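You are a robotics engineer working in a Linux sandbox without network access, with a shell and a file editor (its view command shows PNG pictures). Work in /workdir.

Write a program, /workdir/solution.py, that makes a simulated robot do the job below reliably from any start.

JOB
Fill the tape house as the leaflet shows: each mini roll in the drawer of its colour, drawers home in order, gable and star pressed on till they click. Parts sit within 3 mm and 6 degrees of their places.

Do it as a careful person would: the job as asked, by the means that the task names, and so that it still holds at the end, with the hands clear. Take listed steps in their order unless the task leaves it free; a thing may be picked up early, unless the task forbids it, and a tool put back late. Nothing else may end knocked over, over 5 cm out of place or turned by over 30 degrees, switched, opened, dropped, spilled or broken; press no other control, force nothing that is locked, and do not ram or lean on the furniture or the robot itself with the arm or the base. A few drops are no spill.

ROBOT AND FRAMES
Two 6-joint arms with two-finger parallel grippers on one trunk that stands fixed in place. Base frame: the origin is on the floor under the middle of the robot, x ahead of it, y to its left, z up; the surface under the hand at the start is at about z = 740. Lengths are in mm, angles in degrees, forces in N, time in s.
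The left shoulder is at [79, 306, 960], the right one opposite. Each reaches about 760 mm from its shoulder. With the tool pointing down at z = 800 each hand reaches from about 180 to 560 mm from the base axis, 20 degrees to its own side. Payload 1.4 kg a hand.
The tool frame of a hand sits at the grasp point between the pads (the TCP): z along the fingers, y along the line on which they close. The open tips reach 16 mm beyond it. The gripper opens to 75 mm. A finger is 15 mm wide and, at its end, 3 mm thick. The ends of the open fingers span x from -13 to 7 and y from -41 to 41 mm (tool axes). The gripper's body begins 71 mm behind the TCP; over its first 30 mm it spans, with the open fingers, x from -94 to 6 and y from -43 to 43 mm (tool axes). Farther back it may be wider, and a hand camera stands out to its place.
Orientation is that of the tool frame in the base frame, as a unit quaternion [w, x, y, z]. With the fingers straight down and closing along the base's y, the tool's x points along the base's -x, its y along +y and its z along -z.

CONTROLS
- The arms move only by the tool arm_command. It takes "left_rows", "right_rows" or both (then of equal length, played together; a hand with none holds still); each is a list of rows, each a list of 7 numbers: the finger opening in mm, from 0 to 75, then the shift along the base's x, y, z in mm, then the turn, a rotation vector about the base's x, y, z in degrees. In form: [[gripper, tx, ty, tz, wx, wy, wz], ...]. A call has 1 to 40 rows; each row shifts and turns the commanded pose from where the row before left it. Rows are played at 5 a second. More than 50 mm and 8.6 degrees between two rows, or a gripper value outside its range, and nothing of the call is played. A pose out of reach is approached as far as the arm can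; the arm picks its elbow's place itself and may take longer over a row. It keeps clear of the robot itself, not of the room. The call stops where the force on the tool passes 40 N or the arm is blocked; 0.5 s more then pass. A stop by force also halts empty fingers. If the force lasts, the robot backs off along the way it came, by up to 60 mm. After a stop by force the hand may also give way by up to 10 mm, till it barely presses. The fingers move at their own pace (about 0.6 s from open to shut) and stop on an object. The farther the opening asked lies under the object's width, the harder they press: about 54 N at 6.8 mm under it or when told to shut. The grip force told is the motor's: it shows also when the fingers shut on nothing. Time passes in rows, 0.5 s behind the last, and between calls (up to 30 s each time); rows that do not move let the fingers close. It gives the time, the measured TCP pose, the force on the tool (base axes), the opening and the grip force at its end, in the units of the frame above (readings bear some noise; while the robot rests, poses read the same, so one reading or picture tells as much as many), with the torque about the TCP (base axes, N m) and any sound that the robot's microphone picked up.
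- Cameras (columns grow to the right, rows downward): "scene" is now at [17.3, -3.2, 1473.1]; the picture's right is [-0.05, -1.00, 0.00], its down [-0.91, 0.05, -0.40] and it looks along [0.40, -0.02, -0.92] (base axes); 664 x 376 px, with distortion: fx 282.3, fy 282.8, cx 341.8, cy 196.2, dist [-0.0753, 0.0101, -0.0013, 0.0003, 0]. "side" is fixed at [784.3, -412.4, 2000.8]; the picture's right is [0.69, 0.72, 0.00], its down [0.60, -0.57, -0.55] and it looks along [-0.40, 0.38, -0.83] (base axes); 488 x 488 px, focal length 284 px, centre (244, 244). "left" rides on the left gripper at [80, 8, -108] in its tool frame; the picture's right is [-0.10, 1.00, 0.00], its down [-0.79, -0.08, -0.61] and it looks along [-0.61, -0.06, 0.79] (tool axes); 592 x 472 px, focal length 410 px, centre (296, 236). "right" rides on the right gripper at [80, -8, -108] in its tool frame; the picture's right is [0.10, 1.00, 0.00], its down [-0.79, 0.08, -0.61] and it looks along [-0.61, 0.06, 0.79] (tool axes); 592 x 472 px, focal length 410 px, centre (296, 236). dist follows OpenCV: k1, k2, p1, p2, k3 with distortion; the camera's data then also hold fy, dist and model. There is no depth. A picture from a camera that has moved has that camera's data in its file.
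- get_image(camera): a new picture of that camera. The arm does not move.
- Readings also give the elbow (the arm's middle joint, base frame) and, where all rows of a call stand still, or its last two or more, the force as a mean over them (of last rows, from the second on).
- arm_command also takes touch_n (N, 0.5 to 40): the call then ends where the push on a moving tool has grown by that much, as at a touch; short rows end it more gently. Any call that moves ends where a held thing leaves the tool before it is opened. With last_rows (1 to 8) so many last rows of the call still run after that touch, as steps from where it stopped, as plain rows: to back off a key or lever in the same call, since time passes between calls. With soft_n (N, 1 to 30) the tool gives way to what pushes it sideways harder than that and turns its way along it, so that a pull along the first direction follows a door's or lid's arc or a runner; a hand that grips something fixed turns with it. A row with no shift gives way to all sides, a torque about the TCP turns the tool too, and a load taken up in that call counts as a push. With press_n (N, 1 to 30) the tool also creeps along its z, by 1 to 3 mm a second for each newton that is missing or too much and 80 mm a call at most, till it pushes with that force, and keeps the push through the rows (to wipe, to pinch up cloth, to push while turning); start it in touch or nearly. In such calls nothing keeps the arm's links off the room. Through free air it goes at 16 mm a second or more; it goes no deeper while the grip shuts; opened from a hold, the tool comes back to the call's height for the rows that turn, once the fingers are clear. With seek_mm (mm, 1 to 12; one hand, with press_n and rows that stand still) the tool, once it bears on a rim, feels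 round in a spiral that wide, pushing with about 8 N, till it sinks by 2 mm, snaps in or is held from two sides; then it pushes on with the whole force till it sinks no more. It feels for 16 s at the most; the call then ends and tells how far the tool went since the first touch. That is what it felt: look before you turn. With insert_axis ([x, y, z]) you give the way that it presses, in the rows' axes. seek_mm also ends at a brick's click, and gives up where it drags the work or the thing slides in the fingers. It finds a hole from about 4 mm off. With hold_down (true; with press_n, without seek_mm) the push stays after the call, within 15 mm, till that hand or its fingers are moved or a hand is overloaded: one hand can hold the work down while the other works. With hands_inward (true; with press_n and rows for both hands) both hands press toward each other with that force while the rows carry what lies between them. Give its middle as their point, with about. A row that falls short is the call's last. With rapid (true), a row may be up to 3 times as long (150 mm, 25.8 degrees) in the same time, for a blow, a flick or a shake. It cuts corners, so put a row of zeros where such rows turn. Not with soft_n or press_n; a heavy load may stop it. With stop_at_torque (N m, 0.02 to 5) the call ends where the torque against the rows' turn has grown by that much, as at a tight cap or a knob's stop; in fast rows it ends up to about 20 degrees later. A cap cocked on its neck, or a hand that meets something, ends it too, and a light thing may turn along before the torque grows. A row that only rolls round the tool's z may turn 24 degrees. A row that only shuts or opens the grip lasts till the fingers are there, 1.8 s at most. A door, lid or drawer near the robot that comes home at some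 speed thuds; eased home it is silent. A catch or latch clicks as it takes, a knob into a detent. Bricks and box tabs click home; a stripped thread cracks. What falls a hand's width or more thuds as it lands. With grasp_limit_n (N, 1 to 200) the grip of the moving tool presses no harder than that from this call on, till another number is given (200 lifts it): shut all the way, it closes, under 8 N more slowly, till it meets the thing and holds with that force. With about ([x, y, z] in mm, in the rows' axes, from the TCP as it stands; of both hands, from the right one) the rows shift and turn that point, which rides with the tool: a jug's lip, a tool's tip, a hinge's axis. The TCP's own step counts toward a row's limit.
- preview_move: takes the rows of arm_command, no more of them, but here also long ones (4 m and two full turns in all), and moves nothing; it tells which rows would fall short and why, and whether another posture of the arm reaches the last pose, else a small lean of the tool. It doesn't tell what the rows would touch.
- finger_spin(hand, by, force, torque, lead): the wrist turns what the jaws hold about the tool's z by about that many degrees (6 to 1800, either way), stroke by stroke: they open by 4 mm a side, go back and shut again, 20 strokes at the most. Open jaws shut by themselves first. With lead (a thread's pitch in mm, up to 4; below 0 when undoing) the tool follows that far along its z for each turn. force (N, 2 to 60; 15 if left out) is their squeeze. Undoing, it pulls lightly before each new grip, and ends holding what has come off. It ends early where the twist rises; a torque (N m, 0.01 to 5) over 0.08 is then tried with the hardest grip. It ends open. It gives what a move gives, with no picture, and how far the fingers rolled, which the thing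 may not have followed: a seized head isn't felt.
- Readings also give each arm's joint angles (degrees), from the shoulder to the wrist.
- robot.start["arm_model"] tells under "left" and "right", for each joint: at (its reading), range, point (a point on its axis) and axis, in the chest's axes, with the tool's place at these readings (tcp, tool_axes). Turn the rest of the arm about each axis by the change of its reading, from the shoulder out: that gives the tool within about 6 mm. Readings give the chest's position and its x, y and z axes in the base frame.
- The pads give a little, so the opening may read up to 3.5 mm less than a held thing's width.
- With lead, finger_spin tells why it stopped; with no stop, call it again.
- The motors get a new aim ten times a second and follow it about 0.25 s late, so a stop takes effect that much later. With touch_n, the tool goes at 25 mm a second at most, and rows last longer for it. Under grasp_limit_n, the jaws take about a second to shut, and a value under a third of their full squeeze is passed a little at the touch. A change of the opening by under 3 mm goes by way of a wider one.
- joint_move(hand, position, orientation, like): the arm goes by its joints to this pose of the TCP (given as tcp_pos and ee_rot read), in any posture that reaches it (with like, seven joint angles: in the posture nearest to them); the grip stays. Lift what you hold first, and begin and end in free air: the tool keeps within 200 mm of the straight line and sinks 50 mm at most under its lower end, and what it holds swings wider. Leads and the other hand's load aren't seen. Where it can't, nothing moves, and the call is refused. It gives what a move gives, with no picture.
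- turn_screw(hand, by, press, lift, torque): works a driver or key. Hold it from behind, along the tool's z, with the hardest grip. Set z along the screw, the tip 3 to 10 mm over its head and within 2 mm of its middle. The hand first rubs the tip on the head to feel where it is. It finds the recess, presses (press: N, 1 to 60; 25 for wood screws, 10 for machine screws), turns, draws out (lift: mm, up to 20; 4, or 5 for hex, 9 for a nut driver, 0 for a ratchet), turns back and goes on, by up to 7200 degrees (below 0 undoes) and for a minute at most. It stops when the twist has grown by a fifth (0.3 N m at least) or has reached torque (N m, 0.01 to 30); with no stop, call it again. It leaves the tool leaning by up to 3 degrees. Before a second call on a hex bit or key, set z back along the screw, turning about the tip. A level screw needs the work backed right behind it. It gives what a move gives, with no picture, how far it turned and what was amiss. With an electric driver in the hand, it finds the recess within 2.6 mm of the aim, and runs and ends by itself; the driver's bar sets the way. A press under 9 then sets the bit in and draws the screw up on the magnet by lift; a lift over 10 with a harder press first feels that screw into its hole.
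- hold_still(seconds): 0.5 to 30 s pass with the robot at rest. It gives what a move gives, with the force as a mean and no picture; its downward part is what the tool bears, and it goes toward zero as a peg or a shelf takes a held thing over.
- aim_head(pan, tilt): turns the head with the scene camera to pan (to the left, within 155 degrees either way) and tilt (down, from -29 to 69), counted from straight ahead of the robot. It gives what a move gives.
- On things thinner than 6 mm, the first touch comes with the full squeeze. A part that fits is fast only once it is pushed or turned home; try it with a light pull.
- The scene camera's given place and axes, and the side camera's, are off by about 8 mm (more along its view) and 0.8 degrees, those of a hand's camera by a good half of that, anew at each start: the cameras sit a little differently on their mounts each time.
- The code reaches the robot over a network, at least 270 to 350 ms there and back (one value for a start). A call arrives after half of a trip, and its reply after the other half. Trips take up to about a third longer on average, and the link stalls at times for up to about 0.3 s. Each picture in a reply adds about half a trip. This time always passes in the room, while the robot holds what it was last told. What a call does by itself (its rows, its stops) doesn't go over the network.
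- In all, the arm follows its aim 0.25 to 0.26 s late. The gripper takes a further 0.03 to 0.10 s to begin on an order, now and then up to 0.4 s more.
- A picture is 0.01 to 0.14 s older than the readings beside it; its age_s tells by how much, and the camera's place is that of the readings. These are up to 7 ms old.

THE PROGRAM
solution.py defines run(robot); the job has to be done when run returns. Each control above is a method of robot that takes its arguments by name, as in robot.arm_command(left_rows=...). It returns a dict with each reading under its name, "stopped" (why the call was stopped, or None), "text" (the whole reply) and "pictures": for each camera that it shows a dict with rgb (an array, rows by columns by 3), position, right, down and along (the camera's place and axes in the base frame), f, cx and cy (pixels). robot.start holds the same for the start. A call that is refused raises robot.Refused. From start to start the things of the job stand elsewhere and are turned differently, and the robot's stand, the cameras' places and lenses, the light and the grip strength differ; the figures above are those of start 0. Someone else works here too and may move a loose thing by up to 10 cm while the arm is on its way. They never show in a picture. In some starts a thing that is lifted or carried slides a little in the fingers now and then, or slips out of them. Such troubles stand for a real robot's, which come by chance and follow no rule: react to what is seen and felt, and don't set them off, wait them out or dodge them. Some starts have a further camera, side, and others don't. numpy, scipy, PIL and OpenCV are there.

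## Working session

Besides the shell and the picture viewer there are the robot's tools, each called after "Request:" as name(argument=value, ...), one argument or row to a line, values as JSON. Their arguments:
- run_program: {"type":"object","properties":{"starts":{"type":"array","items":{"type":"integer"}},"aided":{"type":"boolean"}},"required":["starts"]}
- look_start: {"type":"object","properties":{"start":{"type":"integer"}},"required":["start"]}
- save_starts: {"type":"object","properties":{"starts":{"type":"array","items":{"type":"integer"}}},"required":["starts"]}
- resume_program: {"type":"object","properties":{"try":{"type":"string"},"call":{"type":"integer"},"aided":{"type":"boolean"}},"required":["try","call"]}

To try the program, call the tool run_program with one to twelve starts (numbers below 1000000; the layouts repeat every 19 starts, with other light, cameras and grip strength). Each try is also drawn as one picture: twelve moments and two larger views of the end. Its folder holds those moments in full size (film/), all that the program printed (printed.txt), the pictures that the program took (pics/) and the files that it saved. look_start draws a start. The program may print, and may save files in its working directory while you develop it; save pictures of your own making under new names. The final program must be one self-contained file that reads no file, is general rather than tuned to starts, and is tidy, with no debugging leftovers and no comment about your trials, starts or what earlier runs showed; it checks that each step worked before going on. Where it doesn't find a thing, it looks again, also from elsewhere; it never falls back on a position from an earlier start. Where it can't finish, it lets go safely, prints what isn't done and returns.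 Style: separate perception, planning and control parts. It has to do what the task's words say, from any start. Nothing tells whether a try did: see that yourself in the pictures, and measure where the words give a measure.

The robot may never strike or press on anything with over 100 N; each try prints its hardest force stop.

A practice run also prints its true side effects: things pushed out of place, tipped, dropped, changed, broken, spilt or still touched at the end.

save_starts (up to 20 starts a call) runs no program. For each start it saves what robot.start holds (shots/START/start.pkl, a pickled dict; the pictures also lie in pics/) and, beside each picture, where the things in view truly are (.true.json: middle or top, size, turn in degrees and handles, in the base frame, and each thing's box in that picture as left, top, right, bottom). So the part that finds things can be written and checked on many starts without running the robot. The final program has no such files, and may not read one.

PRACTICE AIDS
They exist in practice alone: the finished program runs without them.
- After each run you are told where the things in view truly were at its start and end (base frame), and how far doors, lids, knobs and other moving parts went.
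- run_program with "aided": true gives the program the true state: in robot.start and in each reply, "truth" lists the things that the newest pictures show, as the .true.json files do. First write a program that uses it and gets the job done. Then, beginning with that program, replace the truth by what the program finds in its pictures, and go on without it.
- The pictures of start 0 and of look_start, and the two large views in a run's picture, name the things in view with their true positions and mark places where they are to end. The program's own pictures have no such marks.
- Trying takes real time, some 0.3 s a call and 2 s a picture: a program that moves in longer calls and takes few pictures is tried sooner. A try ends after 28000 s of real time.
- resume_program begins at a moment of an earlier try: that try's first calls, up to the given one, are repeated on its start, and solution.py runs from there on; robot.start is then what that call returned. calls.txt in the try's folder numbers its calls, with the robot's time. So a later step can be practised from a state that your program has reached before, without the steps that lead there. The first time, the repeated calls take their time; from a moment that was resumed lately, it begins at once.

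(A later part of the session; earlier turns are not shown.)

```bash
cd /workdir/dev; cat src/64_moves*; cat e20.py; cat r1.py
```

```text
# =============================================================================
# Planning: how to take a thing, and where to carry or slide it
# =============================================================================

class Grasp(NamedTuple):
    """The tool's pose in a thing's frame. With no width, the shut fingers push or hook the thing.

    The fingers come down to where they would hold the thing if it were displaced. Closing askew, they swivel it;
    the hand may pull back meanwhile, to keep it off what stands behind.
    """

    seat: np.ndarray
    width: float
    lift: float
    cost: float = 0.0
    displacement: np.ndarray = np.eye(4)
    spare: float = 20.0
    pull: float = 0.0

    @property
    def landing(self):
        return shift(self.pull) @ self.displacement @ self.seat

    @property
    def swivel(self):
        return self.displacement if self.width else np.eye(4)

    @property
    def opening(self):
        return min(MAX_OPENING, self.width + self.spare) if self.width else 0.0


class Move(NamedTuple):
    cost: float
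    arm: ArmModel
    grasp: Grasp
    goal: np.ndarray
    blockers: tuple = ()


def pinch(spot, depth, yaw, tilt):
    """The tool with its pads on a spot, and its tips past that spot by a depth."""
    return shift(*spot) @ pointing(yaw, tilt) @ shift(z=depth - 16.0)


def fingertip(spot, yaw, tilt, roll=0.0):
    """The tool with the front corner of its shut fingers on a spot."""
    return shift(*spot) @ pointing(yaw, tilt, roll) @ shift(-7.0, 0.0, -16.0)


def tilt_cost(tilt):
    return tilt ** 2 / 60


def drawer_grasps():
    for tilt in (0, 15, 30, 40, 47):
        for yaw in (0, 180):
            for back in (0.0, 13.0)[:1 + (tilt > 30)]:
                seat = turn("z", yaw) @ pinch((-back, 0, 15 + tilt / 20), 9.0, 0, tilt)
                yield Grasp(seat, 48.0, 32.0, tilt_cost(tilt) + back)
            yield Grasp(pinch((-5.9, 0, 14 + tilt / 20), 8.0, yaw + 90, tilt), 59.8, 32.0, tilt_cost(tilt) + 12)


def full_holder_grasps():
    for y, tilt, yaw, twist in zip(*grid((0, -18, 18, -40, 40), (20, 35, 47, 54), (90, 270), (0, 18, 27, 36, 47))):
        spot, pull = GABLE_IN_HOLDER @ shift(0, y, 52 - 0.6 * abs(y)), 34.0 * (twist > 0)
        yield Grasp(spot @ pinch((0, 0, 0), 8.0, yaw, tilt), 16.0, 40.0, tilt_cost(tilt) + abs(y) / 4 + 1.5 * twist,
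                    shift(-pull) @ spot @ turn("z", twist * np.sign(yaw - 180)) @ inverse(spot), 20.0 + 2 * pull, pull)


GRASPS = {
    FULL_HOLDER: list(full_holder_grasps()),
    ROLL: [Grasp(pinch((0, 0, 12.5 + tilt / 40), 4.0 + tilt / 30, yaw, tilt), 35.0, 22.0, tilt_cost(tilt))
           for tilt in (0, 15, 30, 40, 48, 52) for yaw in range(0, 360, 20)],
    DRAWER: list(drawer_grasps()),
    HOUSE: [Grasp(pinch((28, y, 87), 12.0, yaw, tilt), 56.0, 32.0, tilt_cost(tilt) + abs(y) / 4)
            for tilt in (0, 15, 30, 45) for yaw in (90, 270) for y in (0, -54, 54, -98, 98)],
    GABLE: [Grasp(pinch((0, 0, 52), 16.0, yaw, tilt), 16.0, 48.0, tilt_cost(tilt))
            for tilt in (0, 10, 20, 30, 40, 48) for yaw in (90, 270)],
    BLOCK: [Grasp(pinch((0, 0, 11 + tilt / 12), 6.0, yaw, tilt), 50.0 if yaw % 180 else 60.0, 24.0, tilt_cost(tilt))
            for tilt in (15, 30, 40, 47) for yaw in (0, 90, 180, 270)],
    HOLDER: [Grasp(pinch((0, y, 11 + tilt / 15), 6.0, yaw, tilt), 60.0, 24.0, tilt_cost(tilt) + abs(y) / 8)
             for tilt in (0, 25, 45) for yaw in (90, 270) for y in (0, -100, 100)],
    STAR: [*(Grasp(pinch((0, 0, 36), 12.0, yaw, tilt), 12.0, 45.0, tilt_cost(tilt))
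             for tilt in (0, 15, 30, 40, 48) for yaw in (90, 270)),
           *(Grasp(pinch((0, 0, 40.4), 10.0, yaw, tilt), 45.6, 40.0, tilt_cost(tilt))
             for tilt in (0, 15, 30, 40, 48) for yaw in (0, 180))]}
STOWING_GRASP = Grasp(pinch((-21, 0, 16), 8.0, 0, 33), 48.0, 32.0)
PUSHING_SEAT, PUSHING_OPENING = fingertip((-32.7, 0, 0.3), 0, 48), 26.0
CHECKING_SEATS = {side: shift(-78.0, 20.0 * side, 48.0) @ pointing(-20.0 * side, 20.0) for side in (1, -1)}
# Stages of a drawer's way into its cubby: depth, slant (1 is the full one), and room from the wall and the floor.
BEFORE_CUBBY, POISED, NOSED_IN = (-18.0, 1.0, 4.5, 4.5), (-5.0, 1.0, 4.5, 4.0), (5.0, 1.0, 4.5, 4.0)
GLIDES = (((9.0, 0.85, -2.0, -1.0), (16.0, 0.35, -1.0, -0.5)), ((22.0, 0.1, 0.0, 0.0), (30.0, 0.0, 0.75, 0.5)))
ENTRY_YAW, ENTRY_PITCH = 8.5, 14.0
# A roll is put a little behind its drawer's middle, as it creeps forward on the way into the cubby.
ROLL_AIM = shift(1.5)
OVER_RIM = ROLL_AIM @ shift(z=28.0)


def entering(cubby, side, depth, slant, wall, floor):
    """A drawer's pose in the house's frame, with its nose up and turned away from the wall on one side."""
    mouth = cubby @ shift(-24.3, side * (24.75 - wall), floor)
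    return mouth @ turn("z", -ENTRY_YAW * side * slant) @ turn("y", -ENTRY_PITCH * slant) @ shift(depth - 24, -24 * side)


def strain(arm, tools):
    """A cost that grows as the joints near their limits."""
    joints = arm.solve(tools)
    stretch = 2.0 * (48.0 - joints[..., 2]) + 4.0 * (30.0 - joints[..., 2]).clip(0)
    return np.where(slack(joints) > 2.0, np.maximum(2.0 * (20.0 - slack(joints)), stretch).clip(0), np.inf)


def landing_costs(space, tools, grasps):
    """What it costs to come down from above to each tool pose; infinite where the hand has no room."""
    lifts, openings = np.array([(grasp.lift, grasp.opening) for grasp in grasps]).T
    costs = strain(space.arm, tools) + 40.0 * space.blind(tools)
    for mishap in space.arm.mishaps:
        costs += 70.0 * (gap(tools, mishap) < 15) * (np.abs(tools - mishap)[:, :3, :3].max(axis=(1, 2)) < 0.12)
    for share in (0.0, 0.5, 1.0):
        able = np.isfinite(costs)
        room = space.room(shift(z=share * lifts[able]) @ tools[able], openings[able])
        costs[able] += np.where(room > 2.0, 3.0 * (7.0 - room).clip(0), np.inf)
    return costs


def takeable(world, arm, place, grasps, ignore=()):
    """The grasps that an arm can take on a thing at some place, with their costs, the cheapest first."""
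    if arm.load or not grasps:
        return []
    costs = landing_costs(Space(world, arm, ignore), place @ np.array([grasp.landing for grasp in grasps]), grasps)
    return sorted(((cost + grasp.cost, grasp) for cost, grasp in zip(costs, grasps) if np.isfinite(cost)),
                  key=lambda option: option[0])


def graspable(world, thing):
    return any(takeable(world, arm, thing.pose, GRASPS[thing.shape]) for arm in world.arms)


def plan_carry(world, thing, goals, costs, grasps=None):
    """The cheapest way to lift a thing to one of the goals, or None."""
    moves = []
    for arm in world.arms:
        space = Space(world, arm, ignore=world.family(thing))
        for cost, grasp in takeable(world, arm, thing.pose, grasps or GRASPS[thing.shape])[:12]:
            best = np.argsort(costs + strain(arm, goals @ grasp.seat))[:14]
            tools = goals[best] @ grasp.seat
            totals = cost + costs[best] + landing_costs(space, tools, [grasp] * len(best))
            totals += np.abs(arm.solve(tools) - arm.solve(thing.pose @ grasp.seat))[:, 5] / 20
            moves.append(Move(totals.min(), arm, grasp, goals[best[totals.argmin()]]))
    return min((move for move in moves if np.isfinite(move.cost)), key=lambda move: move.cost, default=None)


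def free_places(world, thing, shunned):
    """Poses in easy reach where a small thing would stand well clear of the others, with their costs."""
    spots = shift(*grid(np.arange(275.0, 600.0, 25.0), np.arange(-650.0, 651.0, 25.0), [TABLE]))
    reach = np.min([gap(spots, pose(arm.chain.shoulder)) for arm in world.arms], axis=0)
    spots = spots[(reach < 520) & (reach > 230) & (world.inside_rims(spots[:, :3, 3]) > 110)]
    others = placed(other for other in world.things if other.root is other and other is not thing)
    rim = carry(spots, prism([*circle(thing.shape.bulk.radius, 12), (0, 0)], 2, [8.0]))
    room = np.minimum(room_among(others, rim), room_among(shunned, rim) + 10)
    costs = gap(spots, thing.pose) / 6 + 2.0 * (28.0 - room).clip(0)
    best = [k for k in np.argsort(costs) if room[k] > 10][:24]
    yaws = np.arange(-180.0, 180.0, 30.0)
    return (spots[best, None] @ turn("z", yaws)).reshape(-1, 4, 4), np.add.outer(costs[best], np.abs(yaws) / 12).ravel()


def partway(start, goals, shares):
    """Poses on the table that lie some share of the way from a start to goals."""
    x, y, z = (start[:3, 3] + np.multiply.outer(shares, goals[..., :3, 3] - start[:3, 3])).T
    return upright(x, y, z, yaw_of(start) + shares * wrap(yaw_of(goals) - yaw_of(start)))


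def sweep(shape, start, goal):
    """The poses through which a shape slides."""
    length = gap(start, goal) + shape.bulk.radius * np.radians(abs(wrap(yaw_of(goal) - yaw_of(start))))
    return partway(start, goal, np.linspace(0, 1, int(length / 20) + 3))


def course(thing, move):
    """The poses through which a thing slides in a move, and those of the tool."""
    grasp, corners = move.grasp, (thing.pose, thing.pose @ move.grasp.swivel, move.goal)
    poses = np.vstack([sweep(thing.shape, *ends) for ends in zip(corners, corners[1:])])
    return poses, sweep(thing.shape, thing.pose @ grasp.displacement, move.goal) @ grasp.seat


def plan_slide(world, thing, choices, score, least_gain, ignore=()):
    """The slide over the table that lowers a score most, or None. Choices are grasps, each with its goals.

    Small parts that can be lifted away do not bar a slide; they are listed as its blockers.
    """
    family = world.family(thing)
    loose = [other for other in world.things if other.root is other and other.shape in SMALL and other is not thing
             and gap(other.pose, thing.pose) < 400 and graspable(world, other)]
    ignored = [member for other in (*loose, *ignore) for member in world.family(other)]
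    fixed = placed(other for other in world.things if other not in ignored + family)
    place, skin, now = thing.pose, skin_of(family, thing.pose), score(thing.pose[None])[0]
    needed = min(6.0, room_among(fixed, carry(place[None], skin))[0] - 1.0)

    @functools.cache
    def clear_between(*ends):
        points = carry(sweep(thing.shape, *(np.frombuffer(end).reshape(4, 4) for end in ends)), skin)
        return room_among(fixed, points).min() > needed and world.inside_rims(points).min() > 0

    def fits(start, goal):
        return clear_between(start.tobytes(), goal.tobytes())

    scores_of = {key: score(goals) for key, goals in {id(goals): goals for _, goals in choices}.items()}
    goals_of = {id(grasp): goals for grasp, goals in choices if scores_of[id(goals)].min() < now - least_gain}
    grasps = [grasp for grasp, _ in choices if id(grasp) in goals_of and fits(place, place @ grasp.swivel)]
    options = []
    for arm in world.arms:
        for cost, grasp in takeable(world, arm, place, grasps, ignored + family * (thing.shape in SMALL))[:40]:
            goals = goals_of[id(grasp)]
            scores = scores_of[id(goals)]
            strains = [strain(arm, partway(place @ grasp.displacement, goals, share) @ grasp.seat)
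                       for share in (0.25, 0.5, 1.0)]
            totals = np.where(scores < now - least_gain, scores + (cost + np.max(strains, axis=0)) / 3, np.inf)
            options += [Move(total, arm, grasp, goal) for total, goal in zip(totals, goals) if np.isfinite(total)]
    moves = []
    options.sort(key=lambda move: move.cost)
    for move in itertools.islice((move for move in options if fits(place @ move.grasp.swivel, move.goal)), 150):
        poses, tools = course(thing, move)
        tools = np.vstack([tools, shift(z=move.grasp.lift) @ tools[-1:]])
        space = Space(world, move.arm, ignored + family)
        if space.room(tools, move.grasp.opening).min() > 2.0 and np.ptp(np.diff(move.arm.solve(tools), axis=0)) < 90:
            hand = space.balls(tools, move.arm.solve(tools), np.full(len(tools), move.grasp.opening))
            blockers = tuple(other for other in loose if room_among(placed([other]), *hand).min() < 4
                             or room_among([(thing.shape, p) for p in poses], skin_of([other], np.eye(4))[None]) < 7)
            moves.append(move._replace(cost=move.cost + 25.0 * len(blockers), blockers=blockers))
        if len(moves) > 10:
            break
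    return min(moves, key=lambda move: move.cost, default=None)


def outward(world, thing):
    """A thing's place, headed away from the nearer shoulder."""
    shoulder = min((arm.chain.shoulder for arm in world.arms), key=lambda spot: gap(pose(spot), thing.pose))
    return upright(*thing.pose[:3, 3], np.degrees(np.arctan2(*(thing.pose[:2, 3] - shoulder[:2])[::-1])))


def steps_around():
    angles, ways = grid(np.arange(0.0, 360.0, 15.0), (25.0, 45.0, 70.0, 100.0, 140.0, 190.0))
    return shift(ways * np.cos(np.radians(angles)), ways * np.sin(np.radians(angles)))


def core_hooks(roll, heading):
    """Ways to put the shut fingers into a far roll's core, each with the goals that it may be drawn to."""
    goals = steps_around() @ roll.pose
    for yaw, tilt, spin in zip(*grid((-20, 0, 20), (35, 45, 50, 53, 56, 60), (0, -40, 40, -75, 75, -100, 100))):
        for rank, depth in enumerate((7.0, 5.5, 4.0)):
            tool, size = dipped(pointing(yaw, tilt, spin), 15.0, depth)
            spare = CORE - size
            if spare > 0.5:
                cost = tilt_cost(tilt) + abs(spin) / 8 + 5.0 * max(0.0, 3 - spare) + 10.0 * rank
                yield Grasp(inverse(roll.pose) @ heading @ shift(-max(0.0, spare - 2)) @ tool, 0.0, 20.0, cost), goals


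def wall_pinches(drawer, heading):
    """Ways to pinch a far drawer's wall at a near corner, each with the goals that it may be drawn to."""
    for face, side, twist in zip(*grid((0, 90, 180, 270), (1, -1), (0, 12, 24, 36))):
        crossing = turn("z", face) @ upright(-21.0, side * 15.5, 26.0, -side * twist)
        if abs(wrap(yaw_of(drawer.pose @ crossing) - yaw_of(heading))) > 35:
            continue
        goals = steps_around() @ drawer.pose @ turn("z", -side * twist)
        for past, tilt in zip(*grid((7.0, 9.0, 12.0, 16.0), (40, 46, 51, 54, 57, 60))):
            depth = min(11.0, past / math.tan(math.radians(tilt)) - 0.02 * past ** 2 + 1.0)
            opening = (8.5 + past * math.sin(math.radians(twist))) / math.cos(math.radians(twist)) + 4.0
            landing = crossing @ fingertip((past, side * (opening / 2 + 1.6), -depth), 0, tilt)
            seat = turn("z", face) @ fingertip((past - 21.0, side * 22.5, 26.0 - depth), 0, tilt)
            cost = tilt_cost(tilt) + twist / 2 + 400.0 / past
            yield Grasp(seat, 3.0, 20.0, cost, landing @ inverse(seat), opening - 3.0), goals


def dipped(tool, rim, depth):
    """A turned tool with its shut fingers sunk below the middle of a rim, and the radius that they take up there."""
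    points = carry(tool, HOOK_POINTS)
    sunk = points[points[:, 2] < points[:, 2].min() + depth]
    middle = (sunk.min(axis=0) + sunk.max(axis=0)) / 2
    return pose((0, 0, rim - depth / 2) - middle) @ tool, np.linalg.norm((sunk - middle)[:, :2], axis=1).max()


HOOK_POINTS = np.vstack([finger.bulk.surface(1.5) for finger in FINGERS.values()])
HOOK_POINTS = HOOK_POINTS[HOOK_POINTS[:, 2] > -12]


def remoteness(world, places):
    """How hard a small part is to get at: its distance from the nearer shoulder, and more behind a large thing."""
    ways = np.array([arm.chain.shoulder for arm in world.arms])[:, None] * (1, 1, 0) - places[:, :3, 3] * (1, 1, 0)
    way = ways[np.linalg.norm(ways, axis=2).argmin(axis=0), np.arange(len(places))]
    reach = np.linalg.norm(way, axis=1)
    line = places[:, None, :3, 3] + (way / reach[:, None])[:, None] * np.arange(30, 150, 15)[:, None]
    large = placed(thing for thing in world.things if thing.shape not in SMALL)
    hidden = (36.0 - room_among(large, line + (0, 0, 8))).clip(0, 60)
    return np.maximum(reach, 560 + reach / 20) + 2.0 * hidden


def awkwardness(places, holds):
    """How hard a thing is to take at these places, by the best of some holds (arms, each with a grasp)."""
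    return np.min([grasp.cost / 3 + 3.0 * (15.0 - slack(arm.solve(places @ grasp.seat))).clip(0)
                   for arm, grasp in holds], axis=0)


def pushes(thing):
    """Ways to push a long thing, each with its goals: straight on by its middle, or swung by one end."""
    front, back = thing.shape.bulk.bounds[:, 0]
    for face, end in zip(*grid((0, 180), (0, 1, -1))):
        middle = shift((front + back) / 2) @ turn("z", face)
        swung = shift(y=-end * 70.0) @ turn("z", -end * np.arange(10.0, 66.0, 5.0)) @ shift(y=end * 70.0)
        goals = thing.pose @ middle @ (swung if end else shift(np.arange(10.0, 170.0, 10.0))) @ inverse(middle)
        for yaw, tilt in zip(*grid((-35, 0, 35), (30, 38, 46, 52, 57))):
            tip = (front - back) / 2 - 15.0 * math.cos(math.radians(tilt)) + 3.0, end * 100, 4.0
            cost = 40.0 * abs(end) + tilt_cost(tilt) + abs(yaw) / 2
            yield Grasp(middle @ fingertip(tip, yaw, tilt), 0.0, 30.0, cost, middle @ shift(-11) @ inverse(middle)), goals


def shoves(world, thing, home):
    """All ways to slide a large thing, with goals around its place and around a home."""
    x, y, yaw = grid((0, -40, -80, -140, 40, 80, 140), (0, -50, 50, -110, 110), np.arange(-90, 91, 15))
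    goals = shift(x, y) @ thing.pose @ turn("z", yaw)
    x, y, yaw = grid((0, -30, -70, -110, -150, 30, 70, 120), (0, -35, 35, -90, 90), np.arange(-180, 180, 15))
    middle = shift(thing.shape.bulk.centre[0])
    goals = np.vstack([goals, shift(x, y) @ home @ middle @ turn("z", yaw) @ inverse(middle)])
    goals = goals[np.abs(wrap(yaw_of(goals) - yaw_of(thing.pose))) < 130]
    grasps = GRASPS.get(world.sought_as(thing)) or GRASPS[thing.shape]
    return [(grasp, goals) for grasp in grasps] + ([] if thing.shape is BLOCK else list(pushes(thing)))


def zone(points, height):
    """The patch of the table that lies under those of some points that are lower than a height, as an obstacle."""
    spots = points[points[..., 2] < TABLE + height][:, :2]
    spots = (spots[:, None] + circle(10.0, 6)).reshape(-1, 2).round(-1)
    return Shape([prism(spots[ConvexHull(spots).vertices], 2, (-200, 200))], 1000.0), shift(z=TABLE)


def swept(world, thing, move, height):
    """The zone through which a thing and the hand pass in a slide."""
    poses, tools = course(thing, move)
    hand, radii = Space(world, move.arm).balls(tools, move.arm.solve(tools), np.full(len(tools), move.grasp.opening))
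    hand[..., 2] -= radii
    return zone(np.vstack([*hand, *carry(poses, thing.shape.skin)]), height)


def intrusion(zones, shape, places):
    """How deep a shape at each of these places lies in some zones."""
    points = carry(places, shape.skin[::5])
    depths = [(8.0 - area.bulk.distance(carry(inverse(place), points.reshape(-1, 3)))).clip(0) for area, place in zones]
    depths = np.sum(depths, axis=0).reshape(len(places), -1)
    return depths.max(axis=1) + 2.0 * depths.mean(axis=1)
def main(robot):
    trace(*TRACED)
    Job(robot).run()
TRIES=4
# r1.py run: true offsets of drawers in the house and rolls in drawers over time
from m2 import *
import sys,re
def series(run):
    L=logs(run);out=[]
    for k,(n,kw,d) in enumerate(L):
        T=d.get('truth')
        if not T or n!='get_image': continue
        T=T if isinstance(T,list) else sum(T.values(),[])
        H=[t for t in T if t['name']=='plywood house']
        if not H: continue
        P=lambda t:upright(*t['centre'][:2],t['centre'][2],t['yaw']+90.)
        h=P(H[0])@shift(-41.7,0,-47);row={}
        for t in T:
            if t['name'] in('little drawer','mini roll'):
                p=(inverse(h)@P(t))[:3,3]
                for i,c in enumerate(COLOURS):
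                    o=p-CUBBIES[c][:3,3]-((-6,0,13.5) if t['name'][0]=='l' else (0,0,12))
                    if abs(o[1])<8 and abs(o[2])<5 and abs(o[0])<25: row[t['name'][0],i]=o[:2]
        out.append((k,H[0]['centre'][:2],H[0]['yaw'],row))
    return out
if __name__=='__main__':
    run=sys.argv[1];S=series(run);ev={}
    for l in open(run+'/notes.txt'):
        m=re.match(r'\[(\d+) \d+\] (stow|slide|run|push_home|mount|inspect|!!)(.{0,14})',l)
        if m: ev.setdefault(int(m[1]),[]).append((m[2]+m[3]).strip())
    marks=sorted(ev)+[10**6]
    for a,b in zip(marks,marks[1:]):
        s=[x for x in S if a<x[0]<=b]
        if not s: continue
        r={}
        for x in s[-2:]: r.update(x[3])
        print(a,ev[a][-1][:18].ljust(18),s[-1][1],s[-1][2],'D',*['%.0f'%r['l',i][0] if ('l',i) in r else '.' for i in range(8)],'R',*['%.0f,%.0f'%tuple(r['m',i]-r.get(('l',i),0)) if ('m',i) in r else '.' for i in range(8)])
```

```bash
cd /workdir/dev; for s in 38 39 44 50; do echo == $s; python3 r1.py ../runs/022_start$s | tail -14 | cut -c1-200; done
```

```text
== 38
629 run                [488.0, -1.0] -90.0 D -2 -2 -2 -2 -2 -2 -24 . R -2,0 0,3 1,2 0,0 1,-1 0,0 2,-1 .
646 push_home right ho [490.0, -2.0] -90.0 D -3 -2 -2 -2 -3 -2 -2 . R -2,0 0,2 0,1 0,0 1,-1 0,0 0,-1 .
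652 slide house Move(l [485.0, 15.0] -90.0 D -3 -2 -2 -3 -3 -3 -2 . R -2,0 0,2 1,1 0,0 1,-1 0,0 -1,-1 .
727 run                [485.0, 15.0] -90.0 D -3 -2 -2 -2 -2 -3 -2 -23 R -2,0 0,2 2,1 -1,0 0,-1 0,0 -1,-1 .
746 push_home left hou [486.0, 18.0] -90.0 D -3 -2 -2 -3 -2 -3 -3 -2 R -1,1 0,3 1,1 0,-1 0,-1 0,0 0,-1 .
752 slide gable's rest [486.0, 18.0] -90.0 D -3 -2 -2 -3 -2 -3 -3 -2 R -1,1 0,3 1,1 0,-1 0,-1 0,0 0,-1 .
770 run                [486.0, 18.0] -90.0 D -3 -2 -2 -3 -2 -3 -3 -2 R -1,1 0,3 1,1 0,-1 0,-1 0,0 0,-1 .
804 slide gable's rest [486.0, 18.0] -90.0 D -3 -2 -2 -3 -2 -3 -3 -3 R -1,0 0,3 1,1 0,0 0,-1 0,-1 0,-1 .
816 slide gable's rest [486.0, 18.0] -90.0 D -3 -2 -2 -3 -2 -3 -3 -3 R -1,0 0,3 1,1 0,0 0,-1 0,-1 0,-1 .
826 mount star gable   [486.0, 18.0] -90.0 D -3 -2 -2 -3 -2 -3 -3 -3 R -1,0 0,3 1,1 0,0 0,-1 0,-1 0,-1 .
836 run                [486.0, 18.0] -90.0 D -3 -2 -2 -3 -2 -3 -3 -3 R -1,0 0,3 1,1 0,0 0,-1 0,-1 0,-1 .
852 inspect            [486.0, 18.0] -90.0 D -3 -2 -2 -3 -2 -3 -3 -3 R -2,0 0,3 1,1 0,0 0,-1 0,0 0,-1 .
858 push_home right ho [491.0, 17.0] -92.0 D -2 -2 -2 -2 -1 -3 -2 -2 R -2,-1 -0,3 2,1 -1,0 1,-2 0,-1 -1,-1 .
863 push_home right ho [492.0, 17.0] -92.0 D -3 -2 -1 -1 -1 -3 -1 0 R -1,0 -0,2 1,1 -1,0 1,-1 -0,0 -1,-1 .
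== 39
469 run                [506.0, 16.0] -93.0 D -2 -2 -1 -1 -23 . . . R -0,0 1,-1 -0,0 1,0 0,-2 . . .
482 push_home left hou [509.0, 13.0] -94.0 D -3 -2 -2 -1 -2 . . . R 0,-1 1,-1 0,-1 -0,0 0,-2 . . .
488 slide house Move(l [503.0, 16.0] -91.0 D -3 -2 -2 -1 -3 . . . R -1,0 -1,-1 -1,0 -0,1 0,-2 . . .
499 slide orange drawe [503.0, 16.0] -91.0 D -3 -2 -2 -1 -3 . . . R -1,0 -1,-1 -1,0 -0,1 0,-2 . . .
550 run                [503.0, 16.0] -91.0 D -2 -2 -2 -1 -2 -22 . . R -1,0 -0,0 -0,0 -0,1 0,-2 -0,0 . .
575 push_home left hou [504.0, 14.0] -90.0 D -3 -2 -3 -3 -3 -2 . . R -2,-3 -1,-4 0,2 1,-2 -1,-3 -1,-1 . .
581 stow purple        [506.0, 14.0] -90.0 D -4 -3 -4 -3 -4 -2 . . R -1,-3 0,-3 1,1 0,-2 -1,-3 -2,-1 . .
634 run                [507.0, 14.0] -90.0 D -3 -2 -4 -3 -3 -2 -25 . R -2,-4 -1,-3 1,2 1,-2 -2,-3 -2,-1 1,1 .
647 push_home left hou [509.0, 11.0] -90.0 D -6 -5 -4 -3 -6 -5 -2 . R -3,-2 -1,-4 0,-3 1,-3 0,-1 -2,-2 -1,0 .
653 stow pink          [509.0, 11.0] -90.0 D -6 -5 -4 -3 -6 -5 -2 . R -3,-2 -1,-4 0,-3 1,-3 0,-1 -2,-2 -1,0 .
656 stow pink          [509.0, 11.0] -90.0 D -6 -5 -4 -3 -6 -5 -2 . R -3,-2 . 0,-3 1,-3 0,-1 -2,-2 -1,0 .
693 stow pink          [509.0, 11.0] -90.0 D -6 -5 -4 -3 -6 -5 -2 . R -3,-2 . 0,-3 1,-3 0,-1 -2,-2 -1,0 .
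698 stow pink          [509.0, 11.0] -90.0 D -6 -5 -4 -3 -6 -5 -2 . R -3,-2 . 0,-3 1,-3 0,-1 -2,-2 -1,0 .
701 stow pink          [509.0, 11.0] -90.0 D -6 -5 -4 -3 -6 -5 -2 . R -3,-2 . 0,-3 1,-3 0,-1 -2,-2 -1,0 .
== 44
827 slide gable's rest [495.0, 34.0] -90.0 D -3 -2 -1 -2 -2 -2 -1 -1 R -1,-3 0,-4 1,-3 2,-2 -3,-3 0,-3 -1,0 .
838 slide gable's rest [495.0, 34.0] -90.0 D -3 -2 -1 -2 -2 -2 -1 -1 R -1,-3 0,-4 1,-3 2,-2 -3,-3 0,-3 -1,0 .
856 run                [495.0, 34.0] -90.0 D -3 -2 -1 -2 -2 -2 -1 -1 R -1,-3 0,-4 1,-3 2,-2 -3,-3 0,-3 -1,0 .
875 slide gable's rest [495.0, 34.0] -90.0 D -3 -2 -1 -2 -2 -2 -1 -1 R -1,-3 0,-4 1,-3 2,-2 -3,-3 0,-3 -1,0 .
887 slide gable's rest [495.0, 34.0] -90.0 D -3 -2 -1 -2 -2 -2 -1 -1 R -1,-3 0,-4 1,-3 2,-2 -3,-3 0,-3 -1,0 .
898 slide gable's rest [495.0, 34.0] -90.0 D -3 -2 -1 -2 -2 -2 -1 -1 R -1,-3 0,-4 1,-3 2,-2 -3,-3 0,-3 -1,0 .
910 slide house Move(l [467.0, 33.0] -89.0 D -1 -1 -1 -1 -1 -1 -1 -1 R -2,-3 -0,-3 1,-3 1,-2 -3,-3 -0,-3 -1,-0 .
919 slide house Move(r [467.0, 33.0] -90.0 D -4 -4 -3 -3 -3 -2 -2 -1 R -2,-3 1,-3 1,-3 2,-2 -2,-4 0,-3 -1,0 .
931 slide house Move(r [463.0, 32.0] -91.0 D -3 -3 -2 -2 -1 -2 -2 -2 R -2,-3 0,-4 1,-3 1,-2 -3,-3 0,-3 -0,0 .
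949 run                [462.0, 32.0] -91.0 D -2 -3 -1 -1 -1 -1 -1 -1 R -2,-3 1,-4 0,-3 1,-2 -3,-3 0,-3 -1,0 .
986 inspect            [462.0, 32.0] -91.0 D -2 -2 -1 -1 -1 -1 -1 -1 R -2,-3 0,-4 1,-3 1,-2 -3,-3 0,-3 -1,0 .
992 push_home right ho [465.0, 35.0] -92.0 D -3 -2 -2 -2 -2 -3 -2 -2 R -2,-3 -1,-3 0,-4 1,-4 -3,-3 0,-3 -1,0 .
997 push_home right ho [470.0, 34.0] -94.0 D -3 -1 -1 -1 -1 -2 -2 -1 R -2,-4 0,-4 0,-4 1,-3 -3,-4 0,-3 -1,0 .
1002 push_home right ho [473.0, 36.0] -93.0 D -3 -1 -1 -1 -1 -2 -1 -0 R -3,-3 -1,-4 0,-4 1,-3 -4,-3 0,-3 -1,0 .
== 50
654 run                [499.0, 3.0] -91.0 D -1 -1 -2 -3 -1 -1 -22 . R -1,3 -1,1 -1,0 -0,1 1,0 -1,1 -0,1 .
669 push_home left hou [501.0, 3.0] -91.0 D -2 -2 -3 -3 -2 -1 -1 . R -1,3 -1,1 -0,0 -0,2 1,0 -2,1 -1,1 .
675 stow pink          [501.0, 3.0] -91.0 D -2 -2 -3 -3 -2 -1 -1 . R -1,3 -1,1 -0,0 -0,2 1,0 -2,1 -1,1 .
700 run                [501.0, 3.0] -91.0 D -2 -2 -2 -2 -2 -1 -1 -23 R -1,3 -1,1 -1,0 -1,1 1,0 -2,1 -1,1 .
716 push_home left hou [503.0, 6.0] -91.0 D -2 -2 -3 -3 -2 -1 -1 -0 R -1,2 -1,1 -0,0 -0,2 -0,0 -2,1 -1,1 .
722 slide gable's rest [503.0, 6.0] -91.0 D -2 -2 -3 -3 -2 -1 -1 -0 R -1,2 -1,1 -0,0 -0,2 -0,0 -2,1 -1,1 .
742 run                [503.0, 6.0] -91.0 D -2 -2 -3 -3 -2 -1 -1 -0 R -1,2 -1,1 -0,0 -0,2 -0,0 -2,1 -1,1 .
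788 slide gable's rest [503.0, 6.0] -91.0 D -2 -2 -3 -3 -2 -1 -1 -1 R -2,3 -1,1 -0,0 -0,2 -0,0 -2,1 -1,1 .
797 mount star gable   [503.0, 6.0] -91.0 D -2 -2 -3 -3 -2 -1 -1 -1 R -2,3 -1,1 -0,0 -0,2 -0,0 -2,1 -1,1 .
807 run                [503.0, 6.0] -91.0 D -2 -2 -3 -3 -3 -1 -1 -1 R -2,3 -1,1 -0,0 -0,2 1,0 -2,1 -1,1 .
829 inspect            [503.0, 6.0] -91.0 D -3 -2 -3 -3 -3 -2 -1 -1 R -1,2 -2,1 -0,0 -0,2 1,0 -1,1 -1,1 .
835 push_home right ho [503.0, 6.0] -90.0 D -2 -2 -4 -2 -2 -1 -2 -2 R -1,2 -1,1 0,0 0,2 1,0 -2,1 -1,1 .
840 push_home right ho [508.0, 6.0] -92.0 D -2 -3 -4 -2 -1 -2 -2 -2 R -1,2 -1,1 -1,0 -0,2 1,0 -2,1 -1,1 .
845 push_home right ho [507.0, 10.0] -93.0 D -1 -2 -3 -1 -1 -1 -1 -1 R -2,2 -1,1 -0,0 1,2 1,0 -1,1 -1,1 .
```

```bash
cd /workdir/dev; cat m2.py | head -40; cat > r2.py <<'E'
# r2.py run a b: per call, house and drawers truth, rows
from m2 import *
import sys
run=sys.argv[1];a,b=map(int,sys.argv[2:4]);L=logs(run)
for k in range(a,b+1):
    n,kw,d=L[k];T=d.get('truth') or []
    T=T if isinstance(T,list) else sum(T.values(),[])
    s=''
    if n=='arm_command':
        side='left' if 'left_rows' in kw else 'right';R=np.array(kw[side+'_rows'])
        s=f"{side[0]} n={len(R)} g={R[0,0]:.0f}-{R[-1,0]:.0f} d={R[:,1:4].sum(0).round(1)} tcp={d[side+'_tcp_pos']} F={d[side+'_ft_force']} {d.get('heard','')} {d['stopped']}"
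    H=[t for t in T if t['name']=='plywood house'];o=''
    if H:
        P=lambda t:upright(*t['centre'][:2],t['centre'][2],t['yaw']+90.)
        h=P(H[0])@shift(-41.7,0,-47);o=f"H{H[0]['centre']} {H[0]['yaw']} "
        for t in T:
            if t['name'] in('little drawer','mini roll'):
                p=(inverse(h)@P(t))[:3,3]
                for i,c in enumerate(COLOURS):
                    q=p-CUBBIES[c][:3,3]-((-6,0,13.5) if t['name'][0]=='l' else (0,0,12))
                    if abs(q[1])<8 and abs(q[2])<5 and abs(q[0])<28: o+=f"{t['name'][0]}{i}({q[0]:.0f},{q[1]:.0f},{q[2]:.0f}) "
    print(k,n[:3],s,'\n     ',o)
E
python3 r2.py ../runs/022_start39 645 653; python3 r2.py ../runs/022_start39 574 581
```

```text
from lib import *
np.set_printoptions(precision=3,suppress=True,linewidth=200)
def logs(run):
    f=open(run+'/log.pkl','rb');L=[]
    while True:
        try:L.append(pickle.load(f))
        except EOFError:return L
if __name__=='__main__':
  X=[];Y=[]
  for run in('018_start18','018_start14','018_start0'):
    L=logs('../runs/'+run)
    for h in('left','right'):
        C=Chain(1 if h=='left' else -1,[0,0,960.]);d=L[0][2];T=pose(d[h+'_tcp_pos'],quat(d[h+'_ee_rot']));prev=None
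        for name,kw,d in L[1:]:
            if h+'_rows' not in kw: continue
            for r in kw[h+'_rows']: T=pose(T[:3,3]+r[1:4],Rotation.from_rotvec(r[4:],degrees=True).as_matrix()@T[:3,:3])
            if d['stopped'] or 'out of reach' in d['text']: break
            q=C.sharpen(np.delete(d[h+'_joint angles'],2),d[h+'_tcp_pos']);fr=C.frames(q)
            J=step_map(pose(-fr[-1][:3,3]))@C.twists(fr)
            tau=np.degrees(J[:3].T)@np.array(d[h+'_ft_force'])/1000+J[3:].T@np.array(d[h+'_wrist_torque'])
            e=C.solve(T)-q
            if prev is not None and np.abs(q-prev[2]).max()<8: X.append(e-prev[0]);Y.append(tau-prev[1])
            prev=e,tau,q
  X,Y=np.array(X),np.array(Y);print(len(X))
  for j in range(6):
    k=X[:,j]@Y[:,j]/(X[:,j]@X[:,j]);print(j+1,'Nm/deg %.3f Nm/rad %.1f resid %.3f sd %.3f'%(k,np.degrees(k),(Y[:,j]-k*X[:,j]).std(),X[:,j].std()))
  for run in('008_start13',):
    for n,(name,kw,d) in enumerate(logs('../runs/'+run)):
        if 'press_n' in kw: print(n,{k:v for k,v in kw.items() if 'rows' not in k});print(d['text']);print(d.keys());break
645 arm l n=17 g=0-0 d=[17.1 -2.5  3.4] tcp=[443.2, -14.9, 787.0] F=[-6.1, 3.0, 1.7]  None 
      H[507.0, 14.0, 787.0] -90.0 l0(-3,-0,1) m0(-5,-4,1) l1(-2,-1,1) m1(-3,-4,1) l2(-4,-0,1) m2(-3,2,1) l3(-3,0,1) m3(-3,-2,1) l4(-3,-0,1) m4(-5,-3,1) l5(-2,-1,1) m5(-4,-2,1) l6(-25,-0,1) m6(-24,1,2) 
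646 get  
      H[507.0, 14.0, 787.0] -90.0 l0(-3,-0,1) m0(-5,-4,1) l1(-2,-1,1) m1(-3,-4,1) l2(-4,-0,1) m2(-3,2,1) l3(-3,0,1) m3(-2,-2,1) l4(-3,-0,1) m4(-5,-3,1) l5(-2,-1,1) m5(-4,-2,1) l6(-25,-0,1) m6(-24,1,2) 
647 arm l n=1 g=60-60 d=[0. 0. 0.] tcp=[442.3, -15.6, 787.8] F=[0.5, -0.3, 0.6]  None 
      H[507.0, 14.0, 787.0] -90.0 l0(-3,-0,1) m0(-5,-4,1) l1(-2,-1,1) m1(-3,-4,1) l2(-4,-0,1) m2(-3,2,1) l3(-3,0,1) m3(-2,-2,1) l4(-3,-0,1) m4(-5,-3,1) l5(-2,-1,1) m5(-4,-2,1) l6(-25,-0,1) m6(-24,1,1) 
648 arm l n=15 g=60-60 d=[-37.5  -6.3   5.3] tcp=[410.0, -18.8, 781.0] F=[0.6, -0.1, -0.3]  None 
      H[507.0, 14.0, 787.0] -90.0 l0(-3,-0,1) m0(-5,-4,1) l1(-2,-1,1) m1(-3,-4,1) l2(-4,-0,1) m2(-3,2,1) l3(-3,0,1) m3(-2,-2,1) l4(-3,-0,1) m4(-5,-3,1) l5(-2,-1,1) m5(-4,-2,1) l6(-25,-0,1) m6(-24,1,1) 
649 arm l n=1 g=26-26 d=[0. 0. 0.] tcp=[410.3, -18.6, 781.9] F=[1.8, -1.7, -1.6]  None 
      H[507.0, 14.0, 787.0] -90.0 l0(-3,-0,1) m0(-5,-4,1) l1(-2,-1,1) m1(-3,-4,1) l2(-4,-0,1) m2(-3,2,1) l3(-3,0,1) m3(-2,-2,1) l4(-3,-0,1) m4(-5,-3,1) l5(-2,-1,1) m5(-4,-2,1) l6(-25,-0,1) m6(-24,1,1) 
650 get  
      H[507.0, 14.0, 787.0] -90.0 l0(-3,-0,1) m0(-5,-4,1) l1(-2,-1,1) m1(-3,-4,1) l2(-4,-0,1) m2(-3,2,1) l3(-3,0,1) m3(-2,-2,1) l4(-3,-0,1) m4(-5,-3,1) l5(-2,-1,1) m5(-4,-2,1) l6(-25,-0,1) m6(-24,1,1) 
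651 arm l n=11 g=26-26 d=[ 45.3   6.9 -12.5] tcp=[449.0, -16.0, 778.5] F=[-5.2, 2.0, 2.4]  None 
      H[507.0, 14.0, 787.0] -90.0 l0(-3,-1,1) m0(-5,-4,1) l1(-2,-1,1) m1(-2,-4,1) l2(-3,-0,1) m2(-3,2,1) l3(-2,0,1) m3(-2,-2,1) l4(-3,-0,1) m4(-4,-3,1) l5(-2,-1,1) m5(-3,-2,1) l6(-1,-0,1) m6(-1,1,1) 
652 arm l n=10 g=70-70 d=[-42.3  19.7  31.9] tcp=[413.2, 4.9, 810.1] F=[-3.8, 2.2, 0.0]  None 
      H[509.0, 11.0, 787.0] -90.0 l0(-6,-0,1) m0(-9,-2,1) l1(-5,0,1) m1(-6,-4,1) l2(-4,1,1) m2(-4,-2,1) l3(-3,1,1) m3(-2,-2,1) l4(-6,-0,1) m4(-6,-1,1) l5(-5,-1,1) m5(-7,-3,1) l6(-2,1,1) m6(-3,1,1) 
653 get  
      H[509.0, 11.0, 787.0] -90.0 l0(-6,-0,1) m0(-9,-2,1) l1(-5,0,1) m1(-6,-4,1) l2(-4,1,1) m2(-4,-2,1) l3(-3,1,1) m3(-2,-2,1) l4(-6,-0,1) m4(-6,-1,1) l5(-5,-1,1) m5(-7,-3,1) l6(-2,1,1) m6(-3,1,1) 
574 get  
      H[503.0, 16.0, 787.0] -91.0 l0(-2,-1,1) m0(-3,-1,1) l1(-2,-1,1) m1(-2,-1,1) l2(-2,-1,1) m2(-2,-1,1) l3(-1,0,1) m3(-1,1,1) l4(-2,-1,1) m4(-2,-3,1) l5(-22,0,1) m5(-22,0,2) 
575 arm l n=1 g=60-60 d=[0. 0. 0.] tcp=[440.9, 41.8, 786.2] F=[-0.1, 0.1, -0.3]  None 
      H[503.0, 16.0, 787.0] -91.0 l0(-2,-1,1) m0(-3,-2,1) l1(-2,-1,1) m1(-2,-1,1) l2(-2,-1,1) m2(-2,-1,1) l3(-1,0,1) m3(-1,1,1) l4(-2,-1,1) m4(-2,-3,1) l5(-22,0,1) m5(-22,0,1) 
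576 arm l n=15 g=60-60 d=[-34.5  -4.9   3.9] tcp=[410.6, 39.6, 779.0] F=[1.5, 0.0, 0.3]  None 
      H[503.0, 16.0, 787.0] -91.0 l0(-2,-1,1) m0(-3,-2,1) l1(-2,-1,1) m1(-2,-1,1) l2(-2,-1,1) m2(-2,-1,1) l3(-1,0,1) m3(-1,1,1) l4(-2,-1,1) m4(-2,-3,1) l5(-22,0,1) m5(-22,0,1) 
577 arm l n=1 g=26-26 d=[0. 0. 0.] tcp=[410.8, 39.3, 779.9] F=[3.4, -2.8, -1.8]  None 
      H[503.0, 16.0, 787.0] -91.0 l0(-2,-1,1) m0(-3,-2,1) l1(-2,-1,1) m1(-2,-1,1) l2(-2,-1,1) m2(-2,-1,1) l3(-1,0,1) m3(-1,1,1) l4(-2,-1,1) m4(-2,-3,1) l5(-22,0,1) m5(-22,0,1) 
578 get  
      H[503.0, 16.0, 787.0] -91.0 l0(-2,-1,1) m0(-3,-2,1) l1(-2,-1,1) m1(-2,-1,1) l2(-2,-1,1) m2(-2,-1,1) l3(-1,0,1) m3(-1,1,1) l4(-2,-1,1) m4(-2,-3,1) l5(-22,0,1) m5(-22,0,1) 
579 arm l n=10 g=26-26 d=[41.7  4.3 -9.8] tcp=[445.5, 41.2, 777.5] F=[-3.8, 1.7, 2.4]  None 
      H[504.0, 16.0, 787.0] -91.0 l0(-2,-1,1) m0(-3,-2,1) l1(-2,-1,1) m1(-2,-1,1) l2(-2,-1,1) m2(-3,-1,1) l3(-2,0,1) m3(-1,1,1) l4(-2,-1,1) m4(-3,-3,1) l5(-1,-0,1) m5(-3,1,1) 
580 arm l n=11 g=70-70 d=[-41.9  20.5  31.9] tcp=[409.4, 62.5, 808.4] F=[-5.7, 3.7, 0.3]  None 
      H[504.0, 14.0, 787.0] -90.0 l0(-3,-1,1) m0(-5,-4,1) l1(-2,-1,1) m1(-3,-5,1) l2(-3,-0,1) m2(-3,2,1) l3(-3,0,1) m3(-2,-2,1) l4(-3,-0,1) m4(-4,-3,1) l5(-2,-1,1) m5(-3,-2,1) 
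581 get  
      H[504.0, 14.0, 787.0] -90.0 l0(-3,-1,1) m0(-5,-4,1) l1(-2,-1,1) m1(-3,-5,1) l2(-3,-0,1) m2(-3,2,1) l3(-3,0,1) m3(-2,-2,1) l4(-3,-0,1) m4(-4,-3,1) l5(-2,-1,1) m5(-3,-2,1) 
```

```bash
cd /workdir/dev; for s in 39 47 51 53; do echo == $s; tail -22 ../runs/022_start$s/notes.txt | cut -c1-220; done
```

```text
== 39
[690 1180]    off_aim [0.8 0.1]
[690 1180] pick left pink drawer Grasp(w48 tilt33)
[692 1183]    see pink drawer 0.48/0.94 m0
[693 1185] !! the left arm stopped: out of reach
[693 1185] stow pink
[693 1185]    off_aim [0.7 0.2]
[693 1185] pick left pink drawer Grasp(w48 tilt33)
[695 1187]    see pink drawer 0.46/0.94 m0
[696 1189]    str err [-1.3  3.2 -2.4  0.8  0.5  0.2] w68.0 
[697 1189]    see pink drawer 0.48/0.94 m0
[698 1191] !! the left arm stopped: out of reach
[698 1191] stow pink
[698 1191]    off_aim [0.7 0.2]
[698 1191] pick left pink drawer Grasp(w48 tilt33)
[700 1193]    see pink drawer 0.51/0.94 m0
[701 1195] !! the left arm stopped: out of reach
[701 1195] stow pink
[701 1195]    off_aim [0.7 0.2]
[701 1195] pick left pink drawer Grasp(w48 tilt33)
[703 1196]    see pink drawer 0.49/0.94 m0
[704 1198] !! the left arm stopped: out of reach
[704 1198] GIVE UP 
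== 47
[740 1277]    see pink drawer 0.75/0.99 m0 pink roll 0.58/0.97 m0 [-0.8 -0.4  0.1 -0.  -0.   0. ]
[740 1277]    off_aim [-0.8 -0.4]
[740 1277] pick right pink drawer Grasp(w48 tilt33)
[742 1280]    see pink drawer 0.52/0.93 m0
[743 1283] !! the right arm stopped: out of reach
[743 1283] stow pink
[743 1283]    off_aim [-0.9 -0.5]
[743 1283] pick right pink drawer Grasp(w48 tilt33)
[744 1284] !! the right arm stopped: out of reach
[744 1284] stow pink
[744 1284]    off_aim [-0.9 -0.5]
[744 1284] pick right pink drawer Grasp(w48 tilt33)
[745 1286] !! the right arm stopped: out of reach
[745 1286] stow pink
[745 1286]    off_aim [-0.9 -0.5]
[745 1286] pick right pink drawer Grasp(w48 tilt33)
[746 1287] !! the right arm stopped: out of reach
[746 1287] stow pink
[746 1287]    off_aim [-0.9 -0.5]
[746 1287] pick right pink drawer Grasp(w48 tilt33)
[747 1288] !! the right arm stopped: out of reach
[747 1288] GIVE UP 
== 51
[673 1256] carry_out orange drawer Move(left c38 w60 tilt0 tw0@0 -> [356.  21.] yaw-0 [])
[673 1256] pick left orange drawer Grasp(w60 tilt0)
[675 1261]    see orange drawer 0.61/0.96 m0
[675 1261] !! the orange drawer has moved
[675 1261] stow orange
[675 1261] carry_out orange drawer Move(right c59 w60 tilt30 tw0@-4 -> [356.  21.] yaw-0 [])
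[675 1261] pick right orange drawer Grasp(w60 tilt30)
[678 1272]    see orange drawer 0.57/1.00 m0
[679 1274] !! the right arm stopped: out of reach
[679 1274] stow orange
[679 1274] carry_out orange drawer Move(right c59 w60 tilt30 tw0@-4 -> [356.  21.] yaw-0 [])
[679 1274] pick right orange drawer Grasp(w60 tilt30)
[680 1275] !! the right arm stopped: out of reach
[680 1275] stow orange
[680 1275] carry_out orange drawer Move(right c59 w60 tilt30 tw0@-4 -> [356.  21.] yaw-0 [])
[680 1275] pick right orange drawer Grasp(w60 tilt30)
[681 1277] !! the right arm stopped: out of reach
[681 1277] stow orange
[681 1277] carry_out orange drawer Move(right c59 w60 tilt30 tw0@-4 -> [356.  21.] yaw-0 [])
[681 1277] pick right orange drawer Grasp(w60 tilt30)
[682 1278] !! the right arm stopped: out of reach
[682 1278] GIVE UP 
== 53
[448 800]    str err [ 0.4 -0.6  1.2 -0.3 -0.3 -0.2] w49.7 
[449 800]    see yellow drawer 0.58/1.00 m0 yellow roll 0.56/0.83 m0 [ 0.4  0.3  0.1 -0.   0.   0. ]
[449 800]    off_aim [0.4 0.3]
[449 800] pick left yellow drawer Grasp(w48 tilt33)
[450 806] !! the left arm stopped: out of reach
[450 806] stow yellow
[450 806]    off_aim [0.4 0.3]
[450 806] pick left yellow drawer Grasp(w48 tilt33)
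[451 807] !! the left arm stopped: out of reach
[451 807] stow yellow
[451 807]    off_aim [0.4 0.3]
[451 807] pick left yellow drawer Grasp(w48 tilt33)
[452 808] !! the left arm stopped: out of reach
[452 808] stow yellow
[452 808]    off_aim [0.4 0.3]
[452 808] pick left yellow drawer Grasp(w48 tilt33)
[453 809] !! the left arm stopped: out of reach
[453 809] stow yellow
[453 809]    off_aim [0.4 0.3]
[453 809] pick left yellow drawer Grasp(w48 tilt33)
[454 810] !! the left arm stopped: out of reach
[454 810] GIVE UP 
```

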